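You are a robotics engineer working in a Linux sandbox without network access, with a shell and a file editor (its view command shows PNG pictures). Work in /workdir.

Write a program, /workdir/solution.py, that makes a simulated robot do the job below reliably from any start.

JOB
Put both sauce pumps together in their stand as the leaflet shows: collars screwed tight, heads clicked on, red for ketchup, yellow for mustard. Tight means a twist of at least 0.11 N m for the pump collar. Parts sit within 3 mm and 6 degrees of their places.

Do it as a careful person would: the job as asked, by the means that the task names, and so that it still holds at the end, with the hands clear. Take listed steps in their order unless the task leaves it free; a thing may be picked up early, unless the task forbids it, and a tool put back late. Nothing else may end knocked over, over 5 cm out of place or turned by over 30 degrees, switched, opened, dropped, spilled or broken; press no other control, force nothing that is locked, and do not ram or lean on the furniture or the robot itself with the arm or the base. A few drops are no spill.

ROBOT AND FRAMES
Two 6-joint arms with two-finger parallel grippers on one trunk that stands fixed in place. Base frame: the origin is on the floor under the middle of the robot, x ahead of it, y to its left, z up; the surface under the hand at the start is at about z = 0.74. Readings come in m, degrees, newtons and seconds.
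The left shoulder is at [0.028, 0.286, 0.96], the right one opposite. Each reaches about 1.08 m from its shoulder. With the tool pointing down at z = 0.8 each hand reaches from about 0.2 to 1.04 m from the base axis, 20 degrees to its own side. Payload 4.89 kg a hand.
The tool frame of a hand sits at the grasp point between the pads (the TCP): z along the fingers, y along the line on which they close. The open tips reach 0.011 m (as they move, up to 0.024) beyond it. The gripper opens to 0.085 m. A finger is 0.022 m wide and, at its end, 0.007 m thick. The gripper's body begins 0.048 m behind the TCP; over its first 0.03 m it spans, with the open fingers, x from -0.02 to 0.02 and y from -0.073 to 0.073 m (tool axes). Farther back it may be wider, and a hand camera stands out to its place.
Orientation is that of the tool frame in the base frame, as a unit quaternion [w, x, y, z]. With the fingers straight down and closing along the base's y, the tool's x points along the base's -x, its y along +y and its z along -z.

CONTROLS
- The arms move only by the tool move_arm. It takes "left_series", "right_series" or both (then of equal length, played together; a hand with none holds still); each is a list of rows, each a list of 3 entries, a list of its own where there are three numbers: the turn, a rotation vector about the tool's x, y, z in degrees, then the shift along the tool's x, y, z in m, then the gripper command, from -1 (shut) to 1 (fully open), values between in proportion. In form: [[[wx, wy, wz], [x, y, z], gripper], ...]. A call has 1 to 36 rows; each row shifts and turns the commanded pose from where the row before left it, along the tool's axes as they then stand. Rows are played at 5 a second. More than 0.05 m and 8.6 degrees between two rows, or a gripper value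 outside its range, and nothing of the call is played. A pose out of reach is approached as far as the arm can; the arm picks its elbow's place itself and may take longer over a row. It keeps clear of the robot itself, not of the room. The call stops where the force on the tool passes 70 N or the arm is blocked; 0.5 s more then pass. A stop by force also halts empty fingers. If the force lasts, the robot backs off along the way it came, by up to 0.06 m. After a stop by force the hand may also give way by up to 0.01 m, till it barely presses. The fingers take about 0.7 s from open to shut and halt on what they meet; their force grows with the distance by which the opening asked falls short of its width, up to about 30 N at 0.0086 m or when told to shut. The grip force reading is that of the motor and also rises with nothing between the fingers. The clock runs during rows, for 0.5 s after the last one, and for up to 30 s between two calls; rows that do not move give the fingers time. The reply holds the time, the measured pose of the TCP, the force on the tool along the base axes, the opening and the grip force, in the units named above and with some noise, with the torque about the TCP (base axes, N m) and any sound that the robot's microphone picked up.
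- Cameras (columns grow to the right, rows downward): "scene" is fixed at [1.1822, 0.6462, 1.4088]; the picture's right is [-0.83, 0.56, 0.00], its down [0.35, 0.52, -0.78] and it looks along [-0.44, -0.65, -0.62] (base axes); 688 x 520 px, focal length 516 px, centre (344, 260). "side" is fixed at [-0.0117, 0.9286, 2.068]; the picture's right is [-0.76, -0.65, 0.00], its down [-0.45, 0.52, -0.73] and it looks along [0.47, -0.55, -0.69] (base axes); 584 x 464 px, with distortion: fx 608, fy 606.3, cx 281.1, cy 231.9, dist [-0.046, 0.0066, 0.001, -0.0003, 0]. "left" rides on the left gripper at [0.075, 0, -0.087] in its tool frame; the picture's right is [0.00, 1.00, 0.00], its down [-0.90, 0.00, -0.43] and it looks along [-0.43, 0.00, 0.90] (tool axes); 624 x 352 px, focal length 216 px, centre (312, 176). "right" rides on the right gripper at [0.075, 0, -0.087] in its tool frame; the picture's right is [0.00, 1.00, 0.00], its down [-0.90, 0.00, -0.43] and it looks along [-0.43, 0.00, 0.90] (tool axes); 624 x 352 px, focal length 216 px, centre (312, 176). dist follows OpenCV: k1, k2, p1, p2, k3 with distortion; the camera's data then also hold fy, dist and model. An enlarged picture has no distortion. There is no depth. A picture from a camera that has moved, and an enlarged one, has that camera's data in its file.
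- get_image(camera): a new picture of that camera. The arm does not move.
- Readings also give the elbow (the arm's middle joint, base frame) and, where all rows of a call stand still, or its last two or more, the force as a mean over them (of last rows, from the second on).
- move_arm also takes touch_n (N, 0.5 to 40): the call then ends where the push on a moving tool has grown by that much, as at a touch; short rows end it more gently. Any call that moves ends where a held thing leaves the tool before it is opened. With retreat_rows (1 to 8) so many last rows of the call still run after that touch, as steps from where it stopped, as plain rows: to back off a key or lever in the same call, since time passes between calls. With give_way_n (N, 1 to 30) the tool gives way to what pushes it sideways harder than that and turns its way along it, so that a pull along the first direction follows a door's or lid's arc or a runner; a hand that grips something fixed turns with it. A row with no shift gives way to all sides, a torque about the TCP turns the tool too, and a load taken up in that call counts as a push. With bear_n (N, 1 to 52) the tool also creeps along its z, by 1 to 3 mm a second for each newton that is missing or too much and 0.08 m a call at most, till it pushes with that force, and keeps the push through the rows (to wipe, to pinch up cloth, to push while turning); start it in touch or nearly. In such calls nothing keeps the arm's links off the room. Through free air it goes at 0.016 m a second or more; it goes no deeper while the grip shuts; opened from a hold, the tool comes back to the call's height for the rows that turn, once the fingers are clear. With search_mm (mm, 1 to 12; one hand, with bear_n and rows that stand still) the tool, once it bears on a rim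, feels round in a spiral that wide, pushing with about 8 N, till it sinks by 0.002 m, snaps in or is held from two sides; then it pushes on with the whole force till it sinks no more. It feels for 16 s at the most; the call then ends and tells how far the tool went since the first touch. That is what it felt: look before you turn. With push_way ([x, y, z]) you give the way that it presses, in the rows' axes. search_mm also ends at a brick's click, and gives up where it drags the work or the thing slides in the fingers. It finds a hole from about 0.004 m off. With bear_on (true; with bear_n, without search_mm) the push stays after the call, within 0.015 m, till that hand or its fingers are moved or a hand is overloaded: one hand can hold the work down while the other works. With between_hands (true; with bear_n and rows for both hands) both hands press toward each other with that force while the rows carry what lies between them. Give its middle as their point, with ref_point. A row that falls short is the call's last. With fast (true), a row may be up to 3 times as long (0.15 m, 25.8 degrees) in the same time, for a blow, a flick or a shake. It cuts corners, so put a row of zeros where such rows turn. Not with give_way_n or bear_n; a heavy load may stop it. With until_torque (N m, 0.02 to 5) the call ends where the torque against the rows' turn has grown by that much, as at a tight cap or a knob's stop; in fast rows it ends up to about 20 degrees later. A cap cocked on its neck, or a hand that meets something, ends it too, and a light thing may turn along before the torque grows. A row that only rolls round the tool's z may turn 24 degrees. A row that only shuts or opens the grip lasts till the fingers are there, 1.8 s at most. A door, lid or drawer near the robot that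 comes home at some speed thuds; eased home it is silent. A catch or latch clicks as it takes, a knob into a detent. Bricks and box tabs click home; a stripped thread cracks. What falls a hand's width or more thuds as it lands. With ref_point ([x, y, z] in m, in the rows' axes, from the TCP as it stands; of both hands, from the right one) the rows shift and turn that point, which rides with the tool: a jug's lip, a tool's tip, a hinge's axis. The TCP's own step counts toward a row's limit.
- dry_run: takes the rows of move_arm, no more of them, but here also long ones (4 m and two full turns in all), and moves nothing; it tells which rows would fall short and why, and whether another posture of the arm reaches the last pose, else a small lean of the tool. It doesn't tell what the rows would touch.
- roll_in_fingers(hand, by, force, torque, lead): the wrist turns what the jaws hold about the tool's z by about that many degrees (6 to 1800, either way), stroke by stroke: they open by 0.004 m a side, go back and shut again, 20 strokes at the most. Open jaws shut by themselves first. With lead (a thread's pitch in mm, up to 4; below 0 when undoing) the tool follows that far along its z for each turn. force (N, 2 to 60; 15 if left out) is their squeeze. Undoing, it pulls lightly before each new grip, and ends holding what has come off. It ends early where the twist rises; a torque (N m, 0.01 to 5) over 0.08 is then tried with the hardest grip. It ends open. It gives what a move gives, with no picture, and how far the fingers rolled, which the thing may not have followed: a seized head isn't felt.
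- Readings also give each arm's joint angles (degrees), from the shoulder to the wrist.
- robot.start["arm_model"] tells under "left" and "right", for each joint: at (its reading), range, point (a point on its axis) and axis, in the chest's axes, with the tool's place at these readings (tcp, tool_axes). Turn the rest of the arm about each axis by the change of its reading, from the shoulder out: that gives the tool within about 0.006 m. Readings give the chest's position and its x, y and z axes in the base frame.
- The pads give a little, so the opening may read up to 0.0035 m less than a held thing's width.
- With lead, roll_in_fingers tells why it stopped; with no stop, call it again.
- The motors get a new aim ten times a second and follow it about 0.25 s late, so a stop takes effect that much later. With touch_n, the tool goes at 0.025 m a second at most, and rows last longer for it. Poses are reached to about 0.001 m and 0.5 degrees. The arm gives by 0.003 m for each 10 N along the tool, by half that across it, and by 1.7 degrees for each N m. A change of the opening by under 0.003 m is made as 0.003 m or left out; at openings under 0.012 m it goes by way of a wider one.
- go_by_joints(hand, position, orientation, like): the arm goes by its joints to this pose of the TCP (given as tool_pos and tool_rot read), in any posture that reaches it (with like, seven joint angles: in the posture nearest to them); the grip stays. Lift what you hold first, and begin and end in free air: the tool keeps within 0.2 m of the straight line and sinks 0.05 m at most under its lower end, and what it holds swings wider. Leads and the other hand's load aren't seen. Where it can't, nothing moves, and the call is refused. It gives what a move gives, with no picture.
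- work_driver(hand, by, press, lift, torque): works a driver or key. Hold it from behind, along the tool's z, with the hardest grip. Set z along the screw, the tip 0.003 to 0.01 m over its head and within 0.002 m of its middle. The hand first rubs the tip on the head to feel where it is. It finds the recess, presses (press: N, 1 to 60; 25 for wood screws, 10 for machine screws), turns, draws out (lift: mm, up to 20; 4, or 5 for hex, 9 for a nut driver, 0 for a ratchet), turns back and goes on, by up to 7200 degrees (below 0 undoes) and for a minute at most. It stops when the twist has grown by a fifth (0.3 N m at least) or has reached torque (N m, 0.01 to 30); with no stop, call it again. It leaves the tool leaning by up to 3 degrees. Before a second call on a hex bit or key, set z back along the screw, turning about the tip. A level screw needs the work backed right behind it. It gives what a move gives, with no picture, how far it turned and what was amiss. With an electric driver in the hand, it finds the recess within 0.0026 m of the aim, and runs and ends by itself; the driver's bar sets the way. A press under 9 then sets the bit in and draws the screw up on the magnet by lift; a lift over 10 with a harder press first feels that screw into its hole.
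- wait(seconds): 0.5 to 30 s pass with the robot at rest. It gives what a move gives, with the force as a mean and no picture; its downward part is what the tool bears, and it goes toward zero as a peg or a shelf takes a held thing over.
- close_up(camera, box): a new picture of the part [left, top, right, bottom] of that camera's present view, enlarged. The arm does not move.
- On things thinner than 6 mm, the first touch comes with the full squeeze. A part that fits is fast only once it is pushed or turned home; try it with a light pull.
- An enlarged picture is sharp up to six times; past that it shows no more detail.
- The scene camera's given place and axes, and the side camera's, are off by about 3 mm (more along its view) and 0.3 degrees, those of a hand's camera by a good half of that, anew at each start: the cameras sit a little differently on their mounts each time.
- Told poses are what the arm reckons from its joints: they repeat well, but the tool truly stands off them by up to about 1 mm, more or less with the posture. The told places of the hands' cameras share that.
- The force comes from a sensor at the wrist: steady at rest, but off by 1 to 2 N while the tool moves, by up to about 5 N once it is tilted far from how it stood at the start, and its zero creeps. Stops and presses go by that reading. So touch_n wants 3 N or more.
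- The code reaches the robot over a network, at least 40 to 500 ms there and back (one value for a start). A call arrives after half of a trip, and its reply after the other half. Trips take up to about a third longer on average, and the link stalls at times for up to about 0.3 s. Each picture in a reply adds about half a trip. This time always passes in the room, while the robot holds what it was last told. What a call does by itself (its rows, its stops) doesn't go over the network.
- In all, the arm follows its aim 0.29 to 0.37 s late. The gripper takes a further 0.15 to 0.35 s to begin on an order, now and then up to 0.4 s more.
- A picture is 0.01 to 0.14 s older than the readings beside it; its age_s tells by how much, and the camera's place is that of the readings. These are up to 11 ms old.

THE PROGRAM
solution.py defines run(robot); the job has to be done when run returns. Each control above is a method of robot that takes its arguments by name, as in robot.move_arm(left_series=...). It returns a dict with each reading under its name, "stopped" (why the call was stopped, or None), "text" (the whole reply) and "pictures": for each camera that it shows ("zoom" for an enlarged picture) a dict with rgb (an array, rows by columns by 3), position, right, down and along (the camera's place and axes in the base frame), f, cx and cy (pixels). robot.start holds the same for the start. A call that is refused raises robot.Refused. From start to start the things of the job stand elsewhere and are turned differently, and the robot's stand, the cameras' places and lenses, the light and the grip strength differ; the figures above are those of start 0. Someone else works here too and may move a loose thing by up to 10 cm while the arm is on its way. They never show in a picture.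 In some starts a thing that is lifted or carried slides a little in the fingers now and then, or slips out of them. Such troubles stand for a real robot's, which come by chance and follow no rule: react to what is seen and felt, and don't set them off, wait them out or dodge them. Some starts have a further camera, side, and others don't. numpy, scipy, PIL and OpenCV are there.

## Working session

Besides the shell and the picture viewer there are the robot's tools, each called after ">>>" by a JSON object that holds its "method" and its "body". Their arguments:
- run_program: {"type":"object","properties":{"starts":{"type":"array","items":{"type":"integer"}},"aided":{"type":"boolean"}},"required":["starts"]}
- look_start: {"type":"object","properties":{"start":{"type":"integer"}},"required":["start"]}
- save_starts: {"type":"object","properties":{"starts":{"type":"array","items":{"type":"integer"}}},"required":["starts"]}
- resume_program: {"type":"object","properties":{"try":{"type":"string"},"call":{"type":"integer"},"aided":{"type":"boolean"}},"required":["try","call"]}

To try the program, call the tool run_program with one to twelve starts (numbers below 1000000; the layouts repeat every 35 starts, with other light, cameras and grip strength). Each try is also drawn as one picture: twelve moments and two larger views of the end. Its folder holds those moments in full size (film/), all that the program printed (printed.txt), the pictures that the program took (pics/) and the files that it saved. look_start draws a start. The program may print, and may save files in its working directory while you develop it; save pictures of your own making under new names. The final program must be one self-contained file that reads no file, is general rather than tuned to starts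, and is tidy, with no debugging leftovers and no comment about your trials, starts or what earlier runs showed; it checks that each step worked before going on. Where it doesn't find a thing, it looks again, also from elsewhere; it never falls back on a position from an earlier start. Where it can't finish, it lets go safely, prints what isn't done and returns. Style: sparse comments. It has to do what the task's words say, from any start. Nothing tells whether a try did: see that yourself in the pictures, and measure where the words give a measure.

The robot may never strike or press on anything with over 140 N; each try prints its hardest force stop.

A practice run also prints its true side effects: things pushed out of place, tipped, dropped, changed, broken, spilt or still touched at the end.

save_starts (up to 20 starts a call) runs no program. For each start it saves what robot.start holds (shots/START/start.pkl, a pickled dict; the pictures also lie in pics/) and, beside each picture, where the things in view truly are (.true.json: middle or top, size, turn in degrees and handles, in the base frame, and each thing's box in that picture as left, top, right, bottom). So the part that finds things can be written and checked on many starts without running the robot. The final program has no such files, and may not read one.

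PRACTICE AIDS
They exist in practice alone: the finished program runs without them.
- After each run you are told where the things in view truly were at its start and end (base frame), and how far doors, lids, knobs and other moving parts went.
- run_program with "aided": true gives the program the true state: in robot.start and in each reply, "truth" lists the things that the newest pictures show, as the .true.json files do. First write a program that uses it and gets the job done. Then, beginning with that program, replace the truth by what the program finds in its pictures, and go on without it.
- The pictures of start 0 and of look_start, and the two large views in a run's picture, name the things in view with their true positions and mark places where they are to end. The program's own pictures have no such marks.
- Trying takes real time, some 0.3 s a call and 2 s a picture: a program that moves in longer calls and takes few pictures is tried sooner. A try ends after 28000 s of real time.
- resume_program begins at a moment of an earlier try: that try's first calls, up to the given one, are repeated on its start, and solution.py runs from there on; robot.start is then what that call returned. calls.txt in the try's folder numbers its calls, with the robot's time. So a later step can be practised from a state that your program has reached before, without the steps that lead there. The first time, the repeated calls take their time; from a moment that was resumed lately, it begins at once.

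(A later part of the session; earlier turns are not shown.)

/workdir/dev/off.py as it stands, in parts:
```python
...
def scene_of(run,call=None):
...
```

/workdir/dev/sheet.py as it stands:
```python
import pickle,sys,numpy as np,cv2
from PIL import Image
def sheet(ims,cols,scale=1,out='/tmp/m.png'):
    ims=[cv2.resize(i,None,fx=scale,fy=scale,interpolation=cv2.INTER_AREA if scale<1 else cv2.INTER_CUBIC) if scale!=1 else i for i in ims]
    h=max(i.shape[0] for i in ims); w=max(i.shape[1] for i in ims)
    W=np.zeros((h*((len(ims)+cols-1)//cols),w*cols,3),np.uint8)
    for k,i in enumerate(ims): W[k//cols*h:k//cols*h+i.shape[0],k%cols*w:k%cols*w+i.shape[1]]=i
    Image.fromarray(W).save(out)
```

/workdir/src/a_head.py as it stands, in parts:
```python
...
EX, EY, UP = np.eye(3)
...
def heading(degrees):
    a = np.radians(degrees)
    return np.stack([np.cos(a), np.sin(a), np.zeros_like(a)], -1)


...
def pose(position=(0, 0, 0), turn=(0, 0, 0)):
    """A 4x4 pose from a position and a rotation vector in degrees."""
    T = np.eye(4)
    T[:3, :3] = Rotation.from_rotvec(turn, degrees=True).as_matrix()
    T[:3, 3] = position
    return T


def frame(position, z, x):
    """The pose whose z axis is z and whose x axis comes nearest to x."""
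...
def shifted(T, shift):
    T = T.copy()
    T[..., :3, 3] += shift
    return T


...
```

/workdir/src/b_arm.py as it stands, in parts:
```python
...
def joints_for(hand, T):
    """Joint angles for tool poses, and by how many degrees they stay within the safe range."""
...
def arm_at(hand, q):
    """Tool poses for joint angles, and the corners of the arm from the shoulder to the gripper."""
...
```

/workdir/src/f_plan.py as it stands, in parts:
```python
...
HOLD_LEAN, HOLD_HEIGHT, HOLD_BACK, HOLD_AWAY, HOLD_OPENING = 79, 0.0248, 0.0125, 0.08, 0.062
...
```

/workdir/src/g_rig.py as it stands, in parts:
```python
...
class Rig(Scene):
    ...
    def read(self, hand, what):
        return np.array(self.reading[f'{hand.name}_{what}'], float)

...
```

>>> {"method": "run_program", "body": {"starts": [0,3,4,5,8,15], "aided": true}}

```text
start 0: the program ran to its end; ended at 786 s after 420 calls; force stops 0; side effects: none; picture: runs/022_start0/film.png
truly, at the start (base frame, m): sauce pump stand middle [0.755, -0.042, 0.765], turned -107.0 degrees; sauce jar middle [0.965, 0.309, 0.79], turned 76.0 degrees; steel jar cover middle [0.93, 0.175, 0.759], turned -90.0 degrees; pump barrel middle [0.803, 0.284, 0.801], turned 2.0 degrees; valve ball middle [0.814, 0.201, 0.756], turned -21.0 degrees; pump spring middle [0.846, 0.344, 0.773], turned -174.0 degrees; pump plunger middle [0.858, 0.27, 0.787], turned -95.0 degrees; sauce jar middle [0.977, -0.455, 0.79], turned -55.0 degrees; steel jar cover middle [0.928, -0.266, 0.759], turned -15.0 degrees; pump barrel middle [0.843, -0.443, 0.801], turned 75.0 degrees; valve ball middle [0.831, -0.205, 0.748], turned -21.0 degrees; pump spring middle [0.666, -0.456, 0.75], turned 79.0 degrees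; pump plunger middle [0.807, -0.168, 0.748], turned 1.0 degrees; pump collar middle [0.696, 0.241, 0.754], turned 86.0 degrees; red pump head middle [0.732, 0.329, 0.759], turned -91.0 degrees; pump collar middle [0.72, -0.319, 0.756], turned 151.0 degrees
truly, at the end (base frame, m): sauce pump stand middle [0.755, -0.042, 0.765], turned -107.0 degrees; sauce jar middle [0.774, 0.015, 0.79], turned 3.0 degrees; steel jar cover middle [0.774, 0.015, 0.838], turned -87.0 degrees; pump barrel middle [0.775, 0.015, 0.817], turned 15.0 degrees; valve ball middle [0.776, 0.015, 0.777], turned 38.0 degrees; pump spring middle [0.775, 0.015, 0.812], turned -176.0 degrees; pump plunger middle [0.776, 0.015, 0.876], turned 159.0 degrees; sauce jar middle [0.737, -0.1, 0.79], turned 51.0 degrees; steel jar cover middle [0.738, -0.1, 0.838], turned -45.0 degrees; pump barrel middle [0.738, -0.101, 0.817], turned 45.0 degrees; valve ball middle [0.738, -0.1, 0.777], turned 95.0 degrees; pump spring middle [0.738, -0.101, 0.812], turned -14.0 degrees; pump plunger middle [0.737, -0.102, 0.876], turned -81.0 degrees; pump collar middle [0.775, 0.015, 0.873], turned 87.0 degrees; red pump head middle [0.732, 0.329, 0.759], turned -91.0 degrees; pump collar middle [0.72, -0.319, 0.756], turned 151.0 degrees
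Mishap: the right arm was stopped on its way.
Mishap: the right arm was stopped on its way.
Mishap: the right arm was stopped on its way.
Mishap: the right arm was stopped on its way.
Mishap: the right arm was stopped on its way.
Mishap: the right arm was stopped on its way.
Mishap: the right arm was stopped on its way.
Mishap: the right arm was stopped on its way.
Mishap: the right arm was stopped on its way.
Not done on the red pump: put on the head, tighten the collar.
Not done on the yellow pump: put on the collar, put on the head, tighten the collar.

start 3: the program ran to its end; ended at 840 s after 403 calls; force stops 0; side effects: none; picture: runs/022_start3/film.png
truly, at the start (base frame, m): sauce pump stand middle [0.811, 0.009, 0.765], turned -88.0 degrees; sauce jar middle [0.959, 0.417, 0.789], turned 152.0 degrees; steel jar cover middle [0.93, 0.225, 0.759], turned -90.0 degrees; pump barrel middle [0.825, 0.36, 0.801], turned -90.0 degrees; valve ball middle [0.853, 0.237, 0.756], turned -38.0 degrees; pump spring middle [0.715, 0.138, 0.75], turned 0.0 degrees; pump plunger middle [0.859, 0.304, 0.787], turned 40.0 degrees; sauce jar middle [0.998, -0.391, 0.789], turned 127.0 degrees; steel jar cover middle [0.93, -0.225, 0.759], turned -90.0 degrees; pump barrel middle [0.647, -0.234, 0.758], turned 111.0 degrees; valve ball middle [0.76, -0.154, 0.748], turned 2.0 degrees; pump spring middle [0.884, -0.394, 0.773], turned 22.0 degrees; pump plunger middle [0.646, -0.272, 0.748], turned -82.0 degrees; pump collar middle [0.738, 0.269, 0.756], turned 26.0 degrees; red pump head middle [0.74, 0.425, 0.754], turned -153.0 degrees; pump collar middle [0.75, -0.28, 0.756], turned -90.0 degrees
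truly, at the end (base frame, m): sauce pump stand middle [0.811, 0.009, 0.765], turned -88.0 degrees; sauce jar middle [0.809, 0.069, 0.79], turned 49.0 degrees; steel jar cover middle [0.81, 0.07, 0.838], turned -105.0 degrees; pump barrel middle [0.81, 0.071, 0.817], turned -105.0 degrees; valve ball middle [0.81, 0.072, 0.777], turned -84.0 degrees; pump spring middle [0.81, 0.071, 0.812], turned -36.0 degrees; pump plunger middle [0.81, 0.07, 0.876], turned -35.0 degrees; sauce jar middle [0.812, -0.051, 0.79], turned 165.0 degrees; steel jar cover middle [0.812, -0.051, 0.838], turned -135.0 degrees; pump barrel middle [0.812, -0.05, 0.817], turned 46.0 degrees; valve ball middle [0.813, -0.05, 0.777], turned 47.0 degrees; pump spring middle [0.812, -0.05, 0.812], turned 54.0 degrees; pump plunger middle [0.813, -0.051, 0.876], turned 180.0 degrees; pump collar middle [0.81, 0.071, 0.873], turned 100.0 degrees; red pump head middle [0.74, 0.425, 0.754], turned -153.0 degrees; pump collar middle [0.75, -0.28, 0.756], turned -90.0 degrees
Mishap: the right arm was stopped on its way.
Mishap: the right arm was stopped on its way.
Mishap: the right arm was stopped on its way.
Mishap: the right arm was stopped on its way.
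Mishap: the right arm was stopped on its way.
Mishap: the right arm was stopped on its way.
Mishap: the right arm was stopped on its way.
Mishap: the right arm was stopped on its way.
Mishap: the right arm was stopped on its way.
Not done on the red pump: put on the head, tighten the collar.
Not done on the yellow pump: put on the collar, put on the head, tighten the collar.

start 4: the program ran to its end; ended at 437 s after 270 calls; force stops 0; side effects: ketchup ball is still touched; picture: runs/022_start4/film.png
truly, at the start (base frame, m): sauce pump stand middle [0.765, -0.005, 0.765], turned -91.0 degrees; sauce jar middle [0.989, 0.417, 0.789], turned -104.0 degrees; steel jar cover middle [0.93, 0.225, 0.759], turned -90.0 degrees; pump barrel middle [0.787, 0.46, 0.758], turned 180.0 degrees; valve ball middle [0.767, 0.181, 0.756], turned 56.0 degrees; pump spring middle [0.854, 0.2, 0.773], turned 99.0 degrees; pump plunger middle [0.904, 0.347, 0.787], turned 21.0 degrees; sauce jar middle [1.002, -0.404, 0.788], turned -86.0 degrees; steel jar cover middle [0.93, -0.225, 0.759], turned -90.0 degrees; pump barrel middle [0.824, -0.167, 0.801], turned -176.0 degrees; valve ball middle [0.822, -0.252, 0.756], turned 133.0 degrees; pump spring middle [0.884, -0.418, 0.765], turned 170.0 degrees; pump plunger middle [0.81, -0.462, 0.748], turned 6.0 degrees; pump collar middle [0.692, 0.254, 0.753], turned 102.0 degrees; red pump head middle [0.758, 0.317, 0.759], turned 0.0 degrees; pump collar middle [0.737, -0.274, 0.756], turned 42.0 degrees
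truly, at the end (base frame, m): sauce pump stand middle [0.765, -0.005, 0.765], turned -91.0 degrees; sauce jar middle [0.766, 0.056, 0.79], turned -170.0 degrees; steel jar cover middle [0.765, 0.056, 0.838], turned -150.0 degrees; pump barrel middle [0.766, 0.056, 0.817], turned 40.0 degrees; valve ball middle [0.5, 0.42, 1.043], turned 86.0 degrees; pump spring middle [0.854, 0.2, 0.773], turned 99.0 degrees; pump plunger middle [0.904, 0.347, 0.787], turned 21.0 degrees; sauce jar middle [0.765, -0.064, 0.79], turned 53.0 degrees; steel jar cover middle [0.765, -0.064, 0.838], turned -120.0 degrees; pump barrel middle [0.765, -0.065, 0.817], turned 165.0 degrees; valve ball middle [0.822, -0.252, 0.756], turned 133.0 degrees; pump spring middle [0.884, -0.418, 0.765], turned 170.0 degrees; pump plunger middle [0.81, -0.462, 0.748], turned 6.0 degrees; pump collar middle [0.692, 0.254, 0.753], turned 102.0 degrees; red pump head middle [0.758, 0.317, 0.759], turned 0.0 degrees; pump collar middle [0.737, -0.274, 0.756], turned 43.0 degrees
Mishap: the jar could not be taken.
Mishap: there is no place for the ball.
Mishap: there is no place for the ball.
Mishap: there is no place for the ball.
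Mishap: there is no place for the ball.
Mishap: there is no place for the ball.
Mishap: there is no place for the ball.
Mishap: there is no place for the ball.
Mishap: there is no place for the ball.
Mishap: there is no place for the ball.
Not done on the red pump: put on the ball, put on the spring, put on the plunger, put on the collar, put on the head, tighten the collar.
Not done on the yellow pump: put on the ball, put on the spring, put on the plunger, put on the collar, put on the head, tighten the collar.

start 5: the program ran to its end; ended at 490 s after 270 calls; force stops 0; side effects: ketchup ball is still touched; picture: runs/022_start5/film.png
truly, at the start (base frame, m): sauce pump stand middle [0.704, 0.012, 0.765], turned -93.0 degrees; sauce jar middle [0.913, 0.399, 0.79], turned 145.0 degrees; steel jar cover middle [0.88, 0.225, 0.759], turned -90.0 degrees; pump barrel middle [0.776, 0.316, 0.801], turned -136.0 degrees; valve ball middle [0.699, 0.186, 0.756], turned -157.0 degrees; pump spring middle [0.695, 0.279, 0.773], turned -117.0 degrees; pump plunger middle [0.644, 0.182, 0.779], turned 157.0 degrees; sauce jar middle [0.88, -0.34, 0.79], turned -90.0 degrees; steel jar cover middle [0.857, -0.22, 0.759], turned 24.0 degrees; pump barrel middle [0.715, -0.334, 0.801], turned 17.0 degrees; valve ball middle [0.758, -0.153, 0.748], turned -167.0 degrees; pump spring middle [0.716, -0.282, 0.773], turned -4.0 degrees; pump plunger middle [0.586, -0.195, 0.748], turned -78.0 degrees; pump collar middle [0.786, 0.398, 0.756], turned -170.0 degrees; red pump head middle [0.665, 0.406, 0.753], turned 8.0 degrees; pump collar middle [0.713, -0.158, 0.755], turned 176.0 degrees
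truly, at the end (base frame, m): sauce pump stand middle [0.704, 0.012, 0.765], turned -93.0 degrees; sauce jar middle [0.706, 0.073, 0.79], turned 56.0 degrees; steel jar cover middle [0.707, 0.073, 0.838], turned -123.0 degrees; pump barrel middle [0.707, 0.073, 0.817], turned -165.0 degrees; valve ball middle [0.496, 0.42, 1.045], turned -96.0 degrees; pump spring middle [0.695, 0.279, 0.773], turned -117.0 degrees; pump plunger middle [0.644, 0.182, 0.779], turned 157.0 degrees; sauce jar middle [0.701, -0.049, 0.79], turned 15.0 degrees; steel jar cover middle [0.702, -0.049, 0.838], turned 143.0 degrees; pump barrel middle [0.702, -0.05, 0.817], turned 45.0 degrees; valve ball middle [0.758, -0.153, 0.748], turned -167.0 degrees; pump spring middle [0.716, -0.282, 0.773], turned -4.0 degrees; pump plunger middle [0.586, -0.195, 0.748], turned -78.0 degrees; pump collar middle [0.786, 0.398, 0.756], turned -170.0 degrees; red pump head middle [0.665, 0.406, 0.753], turned 8.0 degrees; pump collar middle [0.713, -0.158, 0.755], turned 176.0 degrees
Mishap: the cover could not be taken.
Mishap: there is no place for the ball.
Mishap: there is no place for the ball.
Mishap: there is no place for the ball.
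Mishap: there is no place for the ball.
Mishap: there is no place for the ball.
Mishap: there is no place for the ball.
Mishap: there is no place for the ball.
Mishap: there is no place for the ball.
Mishap: there is no place for the ball.
Not done on the red pump: put on the ball, put on the spring, put on the plunger, put on the collar, put on the head, tighten the collar.
Not done on the yellow pump: put on the ball, put on the spring, put on the plunger, put on the collar, put on the head, tighten the collar.

start 8: the program ran to its end; ended at 854 s after 407 calls; force stops 0; side effects: none; picture: runs/022_start8/film.png
truly, at the start (base frame, m): sauce pump stand middle [0.699, 0.037, 0.765], turned -96.0 degrees; sauce jar middle [0.883, 0.432, 0.79], turned -102.0 degrees; steel jar cover middle [0.88, 0.275, 0.759], turned -90.0 degrees; pump barrel middle [0.609, 0.298, 0.758], turned 46.0 degrees; valve ball middle [0.737, 0.335, 0.756], turned -120.0 degrees; pump spring middle [0.755, 0.187, 0.75], turned 172.0 degrees; pump plunger middle [0.759, 0.376, 0.787], turned -7.0 degrees; sauce jar middle [0.903, -0.371, 0.789], turned 25.0 degrees; steel jar cover middle [0.865, -0.173, 0.759], turned -102.0 degrees; pump barrel middle [0.647, -0.369, 0.793], turned -165.0 degrees; valve ball middle [0.658, -0.152, 0.756], turned -70.0 degrees; pump spring middle [0.644, -0.199, 0.765], turned -10.0 degrees; pump plunger middle [0.743, -0.35, 0.787], turned 33.0 degrees; pump collar middle [0.675, 0.33, 0.756], turned -22.0 degrees; red pump head middle [0.764, 0.485, 0.752], turned -174.0 degrees; pump collar middle [0.717, -0.25, 0.756], turned 99.0 degrees
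truly, at the end (base frame, m): sauce pump stand middle [0.699, 0.037, 0.765], turned -96.0 degrees; sauce jar middle [0.705, 0.096, 0.79], turned 166.0 degrees; steel jar cover middle [0.705, 0.096, 0.838], turned -165.0 degrees; pump barrel middle [0.705, 0.095, 0.817], turned 158.0 degrees; valve ball middle [0.705, 0.095, 0.777], turned 33.0 degrees; pump spring middle [0.705, 0.095, 0.812], turned 142.0 degrees; pump plunger middle [0.704, 0.095, 0.876], turned -110.0 degrees; sauce jar middle [0.691, -0.023, 0.79], turned -159.0 degrees; steel jar cover middle [0.691, -0.023, 0.838], turned 30.0 degrees; pump barrel middle [0.691, -0.024, 0.817], turned -135.0 degrees; valve ball middle [0.691, -0.024, 0.777], turned -85.0 degrees; pump spring middle [0.691, -0.024, 0.812], turned -71.0 degrees; pump plunger middle [0.691, -0.025, 0.876], turned 44.0 degrees; pump collar middle [0.705, 0.095, 0.867], turned -15.0 degrees; red pump head middle [0.687, 0.097, 0.915], turned -96.0 degrees; pump collar middle [0.691, -0.024, 0.867], turned -90.0 degrees
Mishap: the cover could not be taken.
Both pumps are assembled.

start 15: the program ran to its end; ended at 1265 s after 616 calls; force stops 0; side effects: none; picture: runs/022_start15/film.png
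truly, at the start (base frame, m): sauce pump stand middle [0.775, 0.091, 0.765], turned -89.0 degrees; sauce jar middle [0.901, 0.467, 0.79], turned 5.0 degrees; steel jar cover middle [0.88, 0.325, 0.759], turned -90.0 degrees; pump barrel middle [0.714, 0.384, 0.801], turned 160.0 degrees; valve ball middle [0.806, 0.503, 0.756], turned -36.0 degrees; pump spring middle [0.626, 0.354, 0.75], turned -101.0 degrees; pump plunger middle [0.699, 0.205, 0.748], turned 5.0 degrees; sauce jar middle [0.9, -0.322, 0.789], turned -98.0 degrees; steel jar cover middle [0.911, -0.179, 0.759], turned -103.0 degrees; pump barrel middle [0.822, -0.358, 0.758], turned -151.0 degrees; valve ball middle [0.796, -0.075, 0.756], turned 109.0 degrees; pump spring middle [0.901, -0.086, 0.773], turned -70.0 degrees; pump plunger middle [0.674, -0.154, 0.787], turned -14.0 degrees; pump collar middle [0.768, 0.281, 0.756], turned 12.0 degrees; red pump head middle [0.662, 0.47, 0.759], turned 16.0 degrees; pump collar middle [0.656, -0.083, 0.756], turned -113.0 degrees
truly, at the end (base frame, m): sauce pump stand middle [0.775, 0.091, 0.765], turned -89.0 degrees; sauce jar middle [0.773, 0.151, 0.79], turned -72.0 degrees; steel jar cover middle [0.774, 0.151, 0.838], turned 134.0 degrees; pump barrel middle [0.773, 0.152, 0.817], turned 115.0 degrees; valve ball middle [0.773, 0.152, 0.777], turned -44.0 degrees; pump spring middle [0.773, 0.151, 0.812], turned 39.0 degrees; pump plunger middle [0.773, 0.151, 0.876], turned -96.0 degrees; sauce jar middle [0.775, 0.03, 0.79], turned 49.0 degrees; steel jar cover middle [0.775, 0.03, 0.838], turned 151.0 degrees; pump barrel middle [0.774, 0.03, 0.817], turned -101.0 degrees; valve ball middle [0.775, 0.03, 0.777], turned 68.0 degrees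; pump spring middle [0.774, 0.03, 0.812], turned -93.0 degrees; pump plunger middle [0.773, 0.03, 0.876], turned -31.0 degrees; pump collar middle [0.773, 0.152, 0.867], turned -74.0 degrees; red pump head middle [0.662, 0.47, 0.759], turned 16.0 degrees; pump collar middle [0.656, -0.083, 0.756], turned -113.0 degrees
Mishap: the jar is not where it was.
Mishap: the barrel is not where it was.
Mishap: the barrel is not where it was.
Mishap: the barrel is not where it was.
Mishap: the barrel is not where it was.
Mishap: the collar is not down and tight.
Mishap: the barrel is not where it was.
Mishap: the right arm was stopped on its way.
Mishap: the collar is not down and tight.
Mishap: the barrel is not where it was.
Not done on the red pump: put on the head.
Not done on the yellow pump: put on the collar, put on the head, tighten the collar.
```

```bash
cd /workdir; for s in 0 3; do echo "--- $s"; grep -n -A16 '=== collar red' runs/022_start$s/log.txt | cut -c1-230 | tail -8;  grep -B3 -A1 TROUBLE runs/022_start$s/log.txt | cut -c1-260 | head -14; done; for s in 4 5; do echo "--- $s"; grep -B7 TROUBLE runs/022_start$s/log.txt | cut -c1-220 | head -26; done
```

```text
--- 0
172-  lowered: short 0.3 of depth 50.5, drop 0.0
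173-    #87 landmark barrel s0.47 seen 0.16 moved [ 0.1  1.   0. ] 0.0d tilt 0.0 TRUE err [-1.1  0.   0. ] tilt 0
174-    #88 twin barrel s0.56 seen 0.17 moved [ 1.6  0.3  0.3] 0.0d tilt 0.0 TRUE err [ 0.5  0.4  0.3] tilt 0
175-    #89 stem plunger s0.55 seen 0.29 moved [ 0.1 -0.4  0. ] 0.3d tilt 0.7 TRUE err [-1.5 -0.4 -0. ] tilt 1
176-    #90 part collar s0.47 seen 1.25 moved [-0.1 -1.   0. ] 0.5d tilt 0.6 TRUE err [-1.1  0.2  0.3] tilt 0
177-  seated: off [ 0.1  0.2  0.3] tilt 0.6 yaw 17.4
178-  holder right way -30 stroke 240
179-    [260 t552.5] right at [  702.1    61.6  1006.1] F [ 0.8  1.  -0.8] gap 62.4 {}  ["right hand out of reach, approached as far as the arm can: row 18 (row 18: the arm would meet the robot's body; short by 0.008 m and 2.0 deg
  seated: off [ 0.1  0.2  0.3] tilt 0.6 yaw 17.4
  holder right way -30 stroke 240
    [260 t552.5] right at [  702.1    61.6  1006.1] F [ 0.8  1.  -0.8] gap 62.4 {}  ["right hand out of reach, approached as far as the arm can: row 18 (row 18: the arm would meet the robot's body; short by 0.008 m and 2.0 degrees)"]
  TROUBLE [260 t552.5] Missing: the right arm was stopped on its way
  #91 survey left b 0.45; right  0.50; stand 0.42; leafle 0.47; head 0.65; head 0.50; collar 0.51; jar 0.46; cover 0.59; barrel 0.38; ball 0.43; spring 0.27; plunge 0.38; collar 0.42; jar 0.63; cover 0.57; barrel 0.43; ball 0.61; spring 0.38; plunge 0.55
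  holder right way -30 stroke 240
    [286 t588.6] right at [ 729.2   65.8  967.1] F [-0.3  1.  -1.1] gap 62.4 {}  ["right hand out of reach, approached as far as the arm can: row 12 (row 12: the arm would meet the robot's body; short by 0.006 m and 2.0 degrees)"]
  TROUBLE [286 t588.6] Missing: the right arm was stopped on its way
    [287 t593.2] right at [ 768.4 -644.4 1054.9] F [-1.2  1.7  0. ] gap 62.4 {}  []
  TROUBLE [287 t593.2] Missing: the right arm was stopped on its way
  #92 survey left b 0.45; right  0.50; stand 0.42; leafle 0.47; head 0.65; head 0.50; collar 0.51; jar 0.46; cover 0.59; barrel 0.38; ball 0.43; spring 0.27; plunge 0.38; collar 0.42; jar 0.63; cover 0.57; barrel 0.43; ball 0.61; spring 0.38; plunge 0.55
  holder right way -30 stroke 240
    [313 t628.0] right at [ 734.1   61.   964.7] F [ 0.7  0.8 -0.7] gap 62.4 {}  ["right hand out of reach, approached as far as the arm can: row 12 (row 12: the arm would meet the robot's body; short by 0.004 m and 1.0 degrees)"]
  TROUBLE [313 t628.0] Missing: the right arm was stopped on its way
--- 3
163-  lowered: short 0.5 of depth 50.5, drop 0.0
164-    #83 landmark barrel s0.58 seen 0.16 moved [ 0.6  1.1  0. ] 0.0d tilt 0.0 TRUE err [ 1.4 -0.6  0. ] tilt 0
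165-    #84 twin barrel s0.55 seen 0.17 moved [-1.1  0.1  0.5] 0.0d tilt 0.0 TRUE err [ 0.2 -0.5  0.5] tilt 0
166-    #85 stem plunger s0.56 seen 0.50 moved [-0.2 -0.2  0. ] 0.4d tilt 1.5 TRUE err [ 1.1 -0.3 -0. ] tilt 1
167-    #86 part collar s0.43 seen 1.24 moved [-0.7 -0.6 -0.2] 0.8d tilt 0.6 TRUE err [ 1.4 -0.8  0.3] tilt 0
168-  seated: off [ 0.  -0.3  0.3] tilt 0.6 yaw -105.9
169-  holder right way -30 stroke 240
170-    [243 t571.5] right at [  807.     88.8  1108.5] F [ 1.8  3.1  1.1] gap 62.4 {}  ["right hand out of reach, approached as far as the arm can: row 23 (row 23: the arm would meet the robot's body; short by 0.009 m and 2.0 deg
  seated: off [ 0.  -0.3  0.3] tilt 0.6 yaw -105.9
  holder right way -30 stroke 240
    [243 t571.5] right at [  807.     88.8  1108.5] F [ 1.8  3.1  1.1] gap 62.4 {}  ["right hand out of reach, approached as far as the arm can: row 23 (row 23: the arm would meet the robot's body; short by 0.009 m and 2.0 degrees)"]
  TROUBLE [243 t571.5] Missing: the right arm was stopped on its way
  #87 survey left b 0.44; right  0.54; stand 0.39; leafle 0.48; head 0.64 t22; head 0.49 t17; collar 0.49; jar 0.61; cover 0.63; barrel 0.45; ball 0.59; spring 0.47; plunge 0.52; collar 0.57; jar 0.68; cover 0.55; barrel 0.56; ball 0.66; spring 0.36; plunge 0.
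  holder right way -30 stroke 240
    [269 t611.3] right at [ 769.2  108.6  972.3] F [ 2.5  3.5  1.3] gap 62.4 {}  ["right hand out of reach, approached as far as the arm can: row 12 (row 12: the arm would meet the robot's body; short by 0.012 m and 5.0 degrees)"]
  TROUBLE [269 t611.3] Missing: the right arm was stopped on its way
    [270 t616.3] right at [ 766.4 -644.9 1052.2] F [ 0.3  0.6 -0.7] gap 62.4 {}  []
  TROUBLE [270 t616.3] Missing: the right arm was stopped on its way
  #88 survey left b 0.44; right  0.54; stand 0.39; leafle 0.48; head 0.64 t22; head 0.49 t17; collar 0.49; jar 0.61; cover 0.63; barrel 0.45; ball 0.59; spring 0.47; plunge 0.52; collar 0.57; jar 0.68; cover 0.55; barrel 0.56; ball 0.66; spring 0.36; plunge 0.
  holder right way -30 stroke 240
    [296 t656.1] right at [ 779.7  101.2  970.9] F [ 2.7  3.8  1.6] gap 62.4 {}  ["right hand out of reach, approached as far as the arm can: row 12 (row 12: the arm would meet the robot's body; short by 0.015 m and 5.0 degrees)"]
  TROUBLE [296 t656.1] Missing: the right arm was stopped on its way
--- 4
    #8 part jar s0.66 seen 1.08 moved [-0.   0.2  0.1] 0.4d tilt 0.3 TRUE err [ 0.9  0.4  0.5] tilt 0
  seated: off [ 0.8  0.1  0. ] tilt 0.3 yaw -174.5
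  === jar yellow
   call 44 cpu 20
    grasp right jar at [1003.1 -404.   788.9] tilt 8 lean 12/20 low 65.0 open 21
    #9 inspect jar s0.72 seen 0.64 judged 0.58 moved [-0.7 -0.4 -0.3] 0.3d tilt 8.3 TRUE err [ 0.4 -0.4  0.6] tilt 9
  shut 0.0 for 4.6
  TROUBLE [52 t93.1] Missing: the jar could not be taken
--
   call 157 cpu 31
    grasp left ball at [ 767.3  181.6  755.9] tilt 0 lean 0/0 low 1.5 open 32
    #46 inspect ball s0.61 seen 0.85 judged 0.60 moved [ 0.8  0.5 -0.3] 0.0d tilt 0.0 TRUE err [ 1.   1.2 -0.4] tilt 0
  shut 15.6 for 16.0
    #47 landmark barrel s0.64 seen 0.33 moved [-2.1 -0.  -0. ] 0.0d tilt 0.0 TRUE err [ 0.7  1.3  0. ] tilt 0
    #48 twin barrel s0.67 seen 0.37 moved [-0.6 -1.6 -0.3] 0.0d tilt 0.0 TRUE err [ 0.1 -0.3 -0.3] tilt 0
    #49 part ball s0.44 seen 0.78 moved [ 0.3 -0.1 -0.1] 18.0d tilt 17.9 TRUE err [ 1.2  0.7 -0.2] tilt 1
  TROUBLE [168 t313.7] Trouble: there is no place for the ball
  TROUBLE [168 t313.7] Trouble: there is no place for the ball
  #50 survey left b 0.51; right  0.51; stand 0.43; leafle 0.49; head 0.70; head 0.51; collar 0.49; collar 0.44 t16; plunge 0.52; plunge 0.40 t95; spring 0.41; spring 0.33; ball 0.49; jar 0.63; cover 0.58; barrel 0.36; ja
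  TROUBLE [193 t340.7] Trouble: there is no place for the ball
  TROUBLE [193 t340.7] Trouble: there is no place for the ball
  #51 survey left b 0.51; right  0.51; stand 0.43; leafle 0.49; head 0.70; head 0.51; collar 0.49; collar 0.44 t16; plunge 0.52; plunge 0.40 t95; spring 0.41; spring 0.33; ball 0.49; jar 0.63; cover 0.58; barrel 0.36; ja
  TROUBLE [218 t368.7] Trouble: there is no place for the ball
  TROUBLE [218 t368.7] Trouble: there is no place for the ball
  #52 survey left b 0.51; right  0.51; stand 0.43; leafle 0.49; head 0.70; head 0.51; collar 0.49; collar 0.44 t16; plunge 0.52; plunge 0.40 t94; spring 0.41; spring 0.33; ball 0.49; jar 0.63; cover 0.58; barrel 0.36; ja
  TROUBLE [243 t398.2] Trouble: there is no place for the ball
--- 5
    #22 part cover s0.57 seen 1.38 moved [ 0.1 -0.  -0.2] 0.4d tilt 0.4 TRUE err [-1.2 -0.1 -0.5] tilt 0
  seated: off [ 0.3  0.4 -0.5] tilt 0.4 yaw -27.8
  === cover yellow
   call 76 cpu 22
    grasp right cover at [ 856.6 -219.7  758.1] tilt 0 lean 0/0 low 11.5 open 59
    #23 inspect cover s0.61 seen 0.80 judged 0.52 moved [ 0.8 -1.1  0.1] 0.3d tilt 0.4 TRUE err [ 0.4 -0.8 -0.8] tilt 0
  shut 0.0 for 43.0
  TROUBLE [84 t173.4] Missing: the cover could not be taken
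--
   call 157 cpu 31
    grasp left ball at [ 699.1  185.5  755.9] tilt 0 lean 0/0 low 1.5 open 32
    #46 inspect ball s0.62 seen 0.85 judged 0.66 moved [-0.9  0.5 -0.4] 0.1d tilt 0.1 TRUE err [-0.8 -0.  -0.6] tilt 0
  shut 16.0 for 16.0
    #47 landmark barrel s0.59 seen 0.31 moved [ 0.6  0.2  0. ] 0.0d tilt 0.0 TRUE err [-0.5  0.7  0. ] tilt 0
    #48 twin barrel s0.71 seen 0.40 moved [ 0.2 -0.4  0.2] 0.0d tilt 0.0 TRUE err [-0.3  0.4  0.2] tilt 0
    #49 part ball s0.43 seen 0.98 moved [ 1.  -0.4 -2.1] 18.0d tilt 18.1 TRUE err [ 0.3 -0.1 -2.2] tilt 1
  TROUBLE [168 t347.0] Trouble: there is no place for the ball
  TROUBLE [168 t347.0] Trouble: there is no place for the ball
  #50 survey left b 0.45; right  0.49; stand 0.40; leafle 0.48; head 0.51; head 0.41; collar 0.54 t22; collar 0.50; plunge 0.48; plunge 0.44 t95; spring 0.31; spring 0.30; ball 0.68; jar 0.54; cover 0.59; barrel 0.42; ja
  TROUBLE [193 t377.4] Trouble: there is no place for the ball
  TROUBLE [193 t377.4] Trouble: there is no place for the ball
  #51 survey left b 0.45; right  0.49; stand 0.40; leafle 0.48; head 0.51; head 0.41; collar 0.54 t22; collar 0.50; plunge 0.48; plunge 0.44 t96; spring 0.31; spring 0.30; ball 0.68; jar 0.54; cover 0.59; barrel 0.42; ja
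  TROUBLE [218 t411.6] Trouble: there is no place for the ball
  TROUBLE [218 t411.6] Trouble: there is no place for the ball
    [229 t431.7] left at [  831.5   325.3  1050.8] F [ 0.9  0.4 -0.2] gap 15.7 {}  []
    [232 t435.4] left at [  629.2   404.4  1048.2] F [ 1.1  0.3 -0.1] gap 15.7 {}  []
```

```bash
cd /workdir; for s in 8 15; do echo "--- $s"; grep -B5 TROUBLE runs/022_start$s/log.txt | cut -c1-220 | head -70; done
```

```text
--- 8
  === cover red
   call 63 cpu 21
    grasp left cover at [ 880.1  274.9  757.8] tilt 0 lean 0/0 low 11.5 open 59
    #19 inspect cover s0.67 seen 0.80 judged 0.57 moved [-0.4  0.8 -0.8] 0.5d tilt 0.3 TRUE err [-0.3  0.7 -2. ] tilt 0
  shut 0.0 for 43.0
  TROUBLE [71 t130.2] Missing: the cover could not be taken
--- 15
  seated: off [-0.8 -0.1 -0.2] tilt 0.2 yaw 103.6
  === jar yellow
   call 44 cpu 20
    grasp right jar at [ 900.3 -321.7  789.1] tilt 9 lean 9/0 low 60.0 open 21
    #9 inspect jar s0.04 seen 0.66 judged 0.03 moved [ 1.3 -3.8  0.1] 4.7d tilt 13.7 TRUE err [-53.3  77.5   7.2] tilt 0
  TROUBLE [47 t91.0] Missing: the jar is not where it was
--
  twist 0.100 at 242
  twist 0.170 at 248
  twist 0.200 at 251
    #108 landmark barrel s0.00 seen 0.00 moved [ 0.  0.  0.] 0.0d tilt 0.0 TRUE err [-0.5 -1.3  0. ] tilt 0
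    #109 twin barrel s0.17 seen 0.18 moved [-0.3  0.5 -0.2] 0.0d tilt 0.0 TRUE err [-0.8 -0.8 -0.2] tilt 0
  TROUBLE [333 t744.7] Missing: the barrel is not where it was
--
  twist 0.130 at 6
  twist 0.370 at 9
    [375 t821.9] left at [  501.9   422.   1060.3] F [ 0.5  0.3  0.3] gap 50.4 {}  []
    #113 landmark barrel s0.00 seen 0.00 moved [ 0.  0.  0.] 0.0d tilt 0.0 TRUE err [ 0.5 -1.3  0. ] tilt 0
    #114 twin barrel s0.17 seen 0.18 moved [-0.2  0.3  0. ] 0.0d tilt 0.0 TRUE err [ 0.4 -1.   0. ] tilt 0
  TROUBLE [378 t825.3] Missing: the barrel is not where it was
--
  twist 0.820 at 4
    [415 t885.7] left at [ 775.7  150.4  892.9] F [ 0.1  0.5  0. ] gap 49.7 {}  []
    [419 t899.5] left at [  499.4   418.2  1061.7] F [ 1.   0.3  0.2] gap 49.7 {}  []
    #118 landmark barrel s0.00 seen 0.00 moved [ 0.  0.  0.] 0.0d tilt 0.0 TRUE err [ 0.5 -1.3  0. ] tilt 0
    #119 twin barrel s0.15 seen 0.16 moved [-0.5  0.6  0.6] 0.0d tilt 0.0 TRUE err [ 0.1 -0.8  0.6] tilt 0
  TROUBLE [422 t903.5] Missing: the barrel is not where it was
--
  twist 0.160 at 1
    [458 t962.5] left at [ 774.3  151.7  892.3] F [-0.9 -2.1  0.3] gap 38.4 {}  []
  twist 0.580 at 2
    #123 landmark barrel s0.00 seen 0.00 moved [ 0.  0.  0.] 0.0d tilt 0.0 TRUE err [ 0.5 -2.3  0. ] tilt 0
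    #124 twin barrel s0.12 seen 0.15 moved [-0.1  0.6  0.6] 0.0d tilt 0.0 TRUE err [ 0.5 -1.7  0.6] tilt 0
  TROUBLE [466 t981.7] Missing: the barrel is not where it was
--
    #128 landmark barrel s0.00 seen 0.00 moved [ 0.  0.  0.] 0.0d tilt 0.0 TRUE err [ 0.5 -2.3  0. ] tilt 0
    #129 twin barrel s0.29 seen 0.16 moved [-0.3  0.6  0.9] 0.0d tilt 0.0 TRUE err [ 0.3 -1.7  0.9] tilt 0
    #130 stem plunger s0.46 seen 0.33 moved [-0.9 -0.1  0. ] 0.4d tilt 1.7 TRUE err [ 0.2 -2.1 -1. ] tilt 2
    #131 part collar s0.55 seen 0.60 moved [-0.4 -2.   2.6] 1.3d tilt 1.3 TRUE err [ 0.2 -4.4  2.6] tilt 0
  seated: off [-0.4 -2.2  2.6] tilt 1.3 yaw -0.0
  TROUBLE [509 t1058.4] Trouble: the collar is not down and tight
--
  twist 0.150 at 1
    [520 t1085.7] left at [ 775.8  149.   893.1] F [ 0.3 -1.6 -0.3] gap 38.4 {}  []
  twist 0.620 at 2
    #134 landmark barrel s0.00 seen 0.00 moved [ 0.  0.  0.] 0.0d tilt 0.0 TRUE err [ 0.5 -1.3  0. ] tilt 0
    #135 twin barrel s0.16 seen 0.18 moved [-0.4  0.7  0. ] 0.0d tilt 0.0 TRUE err [ 0.2 -0.6  0. ] tilt 0
  TROUBLE [528 t1104.4] Missing: the barrel is not where it was
    [529 t1109.6] right at [ 887.2 -606.3 1049.9] F [-0.4  0.2  0.8] gap 85.2 {}  []
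  TROUBLE [529 t1109.6] Missing: the right arm was stopped on its way
--
    #139 landmark barrel s0.00 seen 0.00 moved [ 0.  0.  0.] 0.0d tilt 0.0 TRUE err [ 0.5 -1.3  0. ] tilt 0
    #140 twin barrel s0.32 seen 0.15 moved [-0.5  0.6  0.7] 0.0d tilt 0.0 TRUE err [ 0.  -0.7  0.7] tilt 0
    #141 stem plunger s0.64 seen 0.33 moved [-0.5  1.   0. ] 0.7d tilt 0.9 TRUE err [-0.2 -1.1 -0. ] tilt 1
    #142 part collar s0.56 seen 0.59 moved [-0.5 -2.2  2.6] 1.2d tilt 1.2 TRUE err [ 0.1 -3.5  2.6] tilt 0
  seated: off [-0.5 -2.3  2.6] tilt 1.2 yaw -0.0
  TROUBLE [572 t1185.7] Trouble: the collar is not down and tight
--
  clamp 38.4
    [607 t1243.3] left at [ 775.7  150.5  892.2] F [ 0.6  0.8 -0.4] gap 38.4 {'until_torque': 0.08} stopped in row 2 (left hand): the torque grew by the amount asked; the []
  twist 0.190 at 1
    #146 landmark barrel s0.27 seen 0.18 moved [-0.6 -0.3  0. ] 0.0d tilt 0.0 TRUE err [-0.1 -2.6  0. ] tilt 0
    #147 twin barrel s0.17 seen 0.18 moved [ 0.   0.3 -0. ] 0.0d tilt 0.0 TRUE err [-0.1 -2.3 -0. ] tilt 0
  TROUBLE [614 t1255.4] Missing: the barrel is not where it was
```

```bash
cd /workdir; sed -n 259,262p runs/022_start0/calls.txt | cut -c1-300; grep -h "out of reach" runs/0*/log.txt | cut -c1-250 | head -20; ls runs/022_start0 runs/022_start0/film | head -40; grep -n "offset" runs/022_start15/log.txt | head -3
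```

```text
259 548.0 s move_arm
260 552.5 s move_arm
261 556.9 s move_arm
262 560.3 s move_arm
    [260 t552.5] right at [  702.1    61.6  1006.1] F [ 0.8  1.  -0.8] gap 62.4 {}  ["right hand out of reach, approached as far as the arm can: row 18 (row 18: the arm would meet the robot's body; short by 0.008 m and 2.0 degrees)"]
    [286 t588.6] right at [ 729.2   65.8  967.1] F [-0.3  1.  -1.1] gap 62.4 {}  ["right hand out of reach, approached as far as the arm can: row 12 (row 12: the arm would meet the robot's body; short by 0.006 m and 2.0 degrees)"]
    [313 t628.0] right at [ 734.1   61.   964.7] F [ 0.7  0.8 -0.7] gap 62.4 {}  ["right hand out of reach, approached as far as the arm can: row 12 (row 12: the arm would meet the robot's body; short by 0.004 m and 1.0 degrees)"]
    [339 t663.6] right at [ 730.9   66.1  966.9] F [ 1.4  0.4 -0.9] gap 62.4 {}  ["right hand out of reach, approached as far as the arm can: row 12 (row 12: the arm would meet the robot's body; short by 0.006 m and 2.0 degrees)"]
    [365 t700.2] right at [ 726.4   50.7  973.6] F [ 0.6  0.8 -1. ] gap 62.4 {}  ["right hand out of reach, approached as far as the arm can: row 12 (row 12: the arm would meet the robot's body; short by 0.005 m and 2.0 degrees)"]
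    [391 t735.6] right at [ 736.4   60.1  966.1] F [ 1.5  0.4 -0.9] gap 62.4 {}  ["right hand out of reach, approached as far as the arm can: row 12 (row 12: the arm would meet the robot's body; short by 0.005 m and 2.0 degrees)"]
    [417 t773.8] right at [ 729.1   65.8  967. ] F [ 0.7  0.2 -0.5] gap 62.4 {}  ["right hand out of reach, approached as far as the arm can: row 12 (row 12: the arm would meet the robot's body; short by 0.006 m and 2.0 degrees)"]
    [243 t571.5] right at [  807.     88.8  1108.5] F [ 1.8  3.1  1.1] gap 62.4 {}  ["right hand out of reach, approached as far as the arm can: row 23 (row 23: the arm would meet the robot's body; short by 0.009 m and 2.0 degrees)"]
    [269 t611.3] right at [ 769.2  108.6  972.3] F [ 2.5  3.5  1.3] gap 62.4 {}  ["right hand out of reach, approached as far as the arm can: row 12 (row 12: the arm would meet the robot's body; short by 0.012 m and 5.0 degrees)"]
    [296 t656.1] right at [ 779.7  101.2  970.9] F [ 2.7  3.8  1.6] gap 62.4 {}  ["right hand out of reach, approached as far as the arm can: row 12 (row 12: the arm would meet the robot's body; short by 0.015 m and 5.0 degrees)"]
    [322 t697.3] right at [ 768.6  109.2  972.8] F [ 2.5  3.4  1.2] gap 62.4 {}  ["right hand out of reach, approached as far as the arm can: row 12 (row 12: the arm would meet the robot's body; short by 0.012 m and 5.0 degrees)"]
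    [349 t742.8] right at [ 778.   101.1  970.6] F [ 2.6  4.   1.6] gap 62.4 {}  ["right hand out of reach, approached as far as the arm can: row 12 (row 12: the arm would meet the robot's body; short by 0.014 m and 4.0 degrees)"]
    [375 t787.9] right at [ 770.   108.7  973.7] F [ 2.6  3.6  1.6] gap 62.4 {}  ["right hand out of reach, approached as far as the arm can: row 12 (row 12: the arm would meet the robot's body; short by 0.012 m and 5.0 degrees)"]
    [401 t831.4] right at [ 767.5   93.8  980.2] F [ 2.4  4.2  0.8] gap 62.4 {}  ["right hand out of reach, approached as far as the arm can: row 12 (row 12: the arm would meet the robot's body; short by 0.014 m and 4.0 degrees)"]
runs/022_start0:
calls.txt
film
film.png
fits
log.txt
ov
pics
printed.txt
solution.py
state

runs/022_start0/film:
00_0s.png
01_25s.png
02_83s.png
03_111s.png
04_142s.png
05_176s.png
06_256s.png
07_318s.png
08_396s.png
09_493s.png
10_684s.png
11_786s.png
195:    #106 offset cover s0.69 seen 0.21 moved [-0.1  0.8  0.5] 0.0d tilt 0.0 TRUE err [ 1.3  0.1  0.5] tilt 0
197:    #107 offset collar s0.35 seen 0.65 moved [ 1.3  0.4  0.1] 0.0d tilt 0.0 TRUE err [ 1.8 -1.1  0.1] tilt 0
213:    #111 offset cover s0.71 seen 0.21 moved [-0.1  0.7  0.5] 0.0d tilt 0.0 TRUE err [ 1.2  0.   0.5] tilt 0
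```

```bash
cd /workdir; export OMP_NUM_THREADS=1 OPENBLAS_NUM_THREADS=1; cat > /tmp/a.py <<'EOF'
exec(open('/workdir/dev/off.py').read())
for run in ('022_start0','022_start3','022_start15'):
    sc=scene_of(run); p=sc.pumps[0]
    axis=p.parts['cover'].T[:3,3]
    for way in (-30,0,30,60):
        level=heading(way)*np.sin(np.radians(HOLD_LEAN))-UP*np.cos(np.radians(HOLD_LEAN))
        T=frame(axis+UP*HOLD_HEIGHT-level*HOLD_BACK,level,-UP)@pose(-UP*HOLD_AWAY)
        for dz in (0,0.1):
            q=joints_for('right',shifted(T,UP*dz))[0]
            print(run,way,dz,q,arm_at('right',q)[1][1:5].round(2).tolist())
EOF
python3 /tmp/a.py; grep -h holder runs/0*/log.txt | sort | uniq -c
```

```text
022_start0 -30 0 [ 43.93  68.35  67.84 191.11 160.61  33.52] [[0.34, -0.15, 1.12], [0.54, 0.04, 0.83], [0.45, 0.14, 0.83], [0.49, 0.18, 0.92]]
022_start0 -30 0.1 [ 43.93  58.56  70.64 184.13 160.61  33.52] [[0.32, -0.17, 1.18], [0.54, 0.04, 0.93], [0.45, 0.14, 0.93], [0.49, 0.18, 1.02]]
022_start0 0 0 [ 35.15  60.29  93.64 230.56 124.41   7.65] [[0.36, -0.21, 1.17], [0.5, -0.11, 0.82], [0.43, 0.0, 0.82], [0.44, 0.01, 0.92]]
022_start0 0 0.1 [ 35.15  48.59  96.8  222.02 124.41   7.65] [[0.32, -0.24, 1.24], [0.5, -0.11, 0.92], [0.43, 0.0, 0.92], [0.44, 0.01, 1.02]]
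022_start0 30 0 [ 16.93  56.77 106.38 241.86  77.17  -2.54] [[0.4, -0.32, 1.19], [0.51, -0.28, 0.82], [0.47, -0.16, 0.82], [0.49, -0.15, 0.92]]
022_start0 30 0.1 [ 16.93  43.57 109.72 232.01  77.17  -2.54] [[0.34, -0.33, 1.27], [0.51, -0.28, 0.92], [0.47, -0.16, 0.92], [0.49, -0.15, 1.02]]
022_start0 60 0 [  1.7   58.55  98.05 226.29  33.36 -17.17] [[0.42, -0.41, 1.18], [0.58, -0.4, 0.82], [0.57, -0.27, 0.82], [0.61, -0.27, 0.92]]
022_start0 60 0.1 [  1.7   46.44 101.12 217.26  33.36 -17.17] [[0.37, -0.41, 1.25], [0.58, -0.4, 0.92], [0.57, -0.27, 0.92], [0.61, -0.27, 1.02]]
022_start3 -30 0 [ 44.84  75.94  49.58 178.9  161.35  35.16] [[0.35, -0.13, 1.06], [0.58, 0.1, 0.84], [0.48, 0.19, 0.84], [0.53, 0.23, 0.92]]
022_start3 -30 0.1 [ 44.84  66.64  52.87 172.88 161.35  35.16] [[0.34, -0.14, 1.13], [0.58, 0.1, 0.94], [0.48, 0.19, 0.94], [0.53, 0.23, 1.02]]
022_start3 0 0 [ 37.19  64.84  80.4  221.53 126.39   8.24] [[0.37, -0.19, 1.14], [0.54, -0.05, 0.82], [0.46, 0.05, 0.82], [0.48, 0.07, 0.92]]
022_start3 0 0.1 [ 37.19  54.17  83.58 214.04 126.39   8.24] [[0.33, -0.21, 1.21], [0.54, -0.05, 0.92], [0.46, 0.05, 0.92], [0.48, 0.07, 1.02]]
022_start3 30 0 [ 21.19  59.9   95.16 233.93  81.35  -1.69] [[0.4, -0.29, 1.17], [0.56, -0.23, 0.82], [0.51, -0.1, 0.82], [0.53, -0.1, 0.92]]
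022_start3 30 0.1 [ 21.19  48.04  98.36 225.27  81.35  -1.69] [[0.35, -0.31, 1.24], [0.56, -0.23, 0.92], [0.51, -0.1, 0.92], [0.53, -0.1, 1.02]]
022_start3 60 0 [  6.75  62.23  87.13 221.37  38.14 -14.33] [[0.43, -0.38, 1.16], [0.63, -0.35, 0.82], [0.62, -0.22, 0.82], [0.65, -0.22, 0.92]]
022_start3 60 0.1 [  6.75  51.12  90.21 213.34  38.14 -14.33] [[0.39, -0.38, 1.23], [0.63, -0.35, 0.92], [0.62, -0.22, 0.92], [0.65, -0.22, 1.02]]
022_start15 -30 0 [ 50.63  79.63  38.52 158.12 165.58  49.13] [[0.33, -0.1, 1.04], [0.54, 0.17, 0.85], [0.44, 0.26, 0.85], [0.49, 0.31, 0.92]]
022_start15 -30 0.1 [ 50.63  70.69  41.65 152.31 165.58  49.13] [[0.31, -0.11, 1.1], [0.54, 0.17, 0.95], [0.44, 0.26, 0.95], [0.49, 0.31, 1.02]]
022_start15 0 0 [ 44.73  68.23  71.32 214.25 133.69  10.7 ] [[0.34, -0.14, 1.12], [0.52, 0.04, 0.82], [0.43, 0.13, 0.82], [0.45, 0.15, 0.92]]
022_start15 0 0.1 [ 44.73  58.06  74.59 207.34 133.69  10.7 ] [[0.32, -0.17, 1.18], [0.52, 0.04, 0.92], [0.43, 0.13, 0.92], [0.45, 0.15, 1.02]]
022_start15 30 0 [ 30.31  61.35  90.67 231.01  90.31   0.06] [[0.38, -0.23, 1.16], [0.54, -0.14, 0.82], [0.47, -0.02, 0.82], [0.49, -0.01, 0.92]]
022_start15 30 0.1 [ 30.31  49.9   93.85 222.75  90.31   0.06] [[0.34, -0.26, 1.23], [0.54, -0.14, 0.92], [0.47, -0.02, 0.92], [0.49, -0.01, 1.02]]
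022_start15 60 0 [ 15.02  62.59  86.48 223.71  46.06 -10.8 ] [[0.42, -0.32, 1.16], [0.62, -0.27, 0.82], [0.58, -0.14, 0.82], [0.61, -0.13, 0.92]]
022_start15 60 0.1 [ 15.02  51.51  89.61 215.75  46.06 -10.8 ] [[0.38, -0.33, 1.22], [0.62, -0.27, 0.92], [0.58, -0.14, 0.92], [0.61, -0.13, 1.02]]
      1   holder gap 42.0
      1   holder gap 42.4
      1   holder gap 42.8
      1   holder gap 44.0
      2   holder gap 44.5
      2   holder gap 44.8
      2   holder gap 44.9
      5   holder left way -110 stroke 240
      1   holder left way -110 stroke 80
      9   holder right way -20 stroke 240
     14   holder right way -30 stroke 240
      1   holder right way 100 stroke 240
      3   holder right way 110 stroke 240
      1   holder right way 110 stroke 80
```

```bash
cd /workdir; cat dev/ov.py; python3 dev/ov.py 022_start15 106 107 108 109; sed -n 193,212p runs/022_start15/log.txt | cut -c1-200
```

```text
import sys,glob,cv2,numpy as np
# usage: ov.py run_start idx... [cols]
d=f'/workdir/runs/{sys.argv[1]}/ov/'
ims=[]
for a in sys.argv[2:]:
    im=cv2.imread(glob.glob(d+f'{int(a):03d}_*')[0])
    if im.shape[0]==352:
        for k in range(im.shape[1]//624):
            p=im[:,k*624:(k+1)*624].copy(); cv2.putText(p,a,(4,18),0,0.6,(0,255,255),2); ims.append(p)
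    else: cv2.imwrite('/tmp/m.png',im); sys.exit()
if len(ims)%2: ims.append(ims[0]*0)
cv2.imwrite('/tmp/m.png',np.vstack([np.hstack(ims[i:i+2]) for i in range(0,len(ims),2)]))
  seated: off [-0.  -0.1  0.2] tilt 0.5 yaw 118.7
  holder right way -20 stroke 240
    #106 offset cover s0.69 seen 0.21 moved [-0.1  0.8  0.5] 0.0d tilt 0.0 TRUE err [ 1.3  0.1  0.5] tilt 0
  clamp 42.5
    #107 offset collar s0.35 seen 0.65 moved [ 1.3  0.4  0.1] 0.0d tilt 0.0 TRUE err [ 1.8 -1.1  0.1] tilt 0
  clamp 40.1
  twist 0.010 at 240
  clamp 38.4
  twist 0.020 at 240
  clamp 39.6
    [322 t720.1] left at [ 775.7  151.2  890. ] F [-0.5  0.4  1. ] gap 39.6 {'until_torque': 0.08} stopped in row 31 (left hand): the torque grew by the amount asked; th []
  twist 0.010 at 236
  twist 0.100 at 242
  twist 0.170 at 248
  twist 0.200 at 251
    #108 landmark barrel s0.00 seen 0.00 moved [ 0.  0.  0.] 0.0d tilt 0.0 TRUE err [-0.5 -1.3  0. ] tilt 0
    #109 twin barrel s0.17 seen 0.18 moved [-0.3  0.5 -0.2] 0.0d tilt 0.0 TRUE err [-0.8 -0.8 -0.2] tilt 0
  TROUBLE [333 t744.7] Missing: the barrel is not where it was
  #110 survey left b 0.44; right  0.48; stand 0.37; leafle 0.43; head 0.64; head 0.53; collar 0.40; jar 0.54; cover 0.55; barrel 0.37; ball 0.46; spring 0.29; plunge 0.48; collar 0.46; jar 0.65; cover
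  holder right way -20 stroke 240
```

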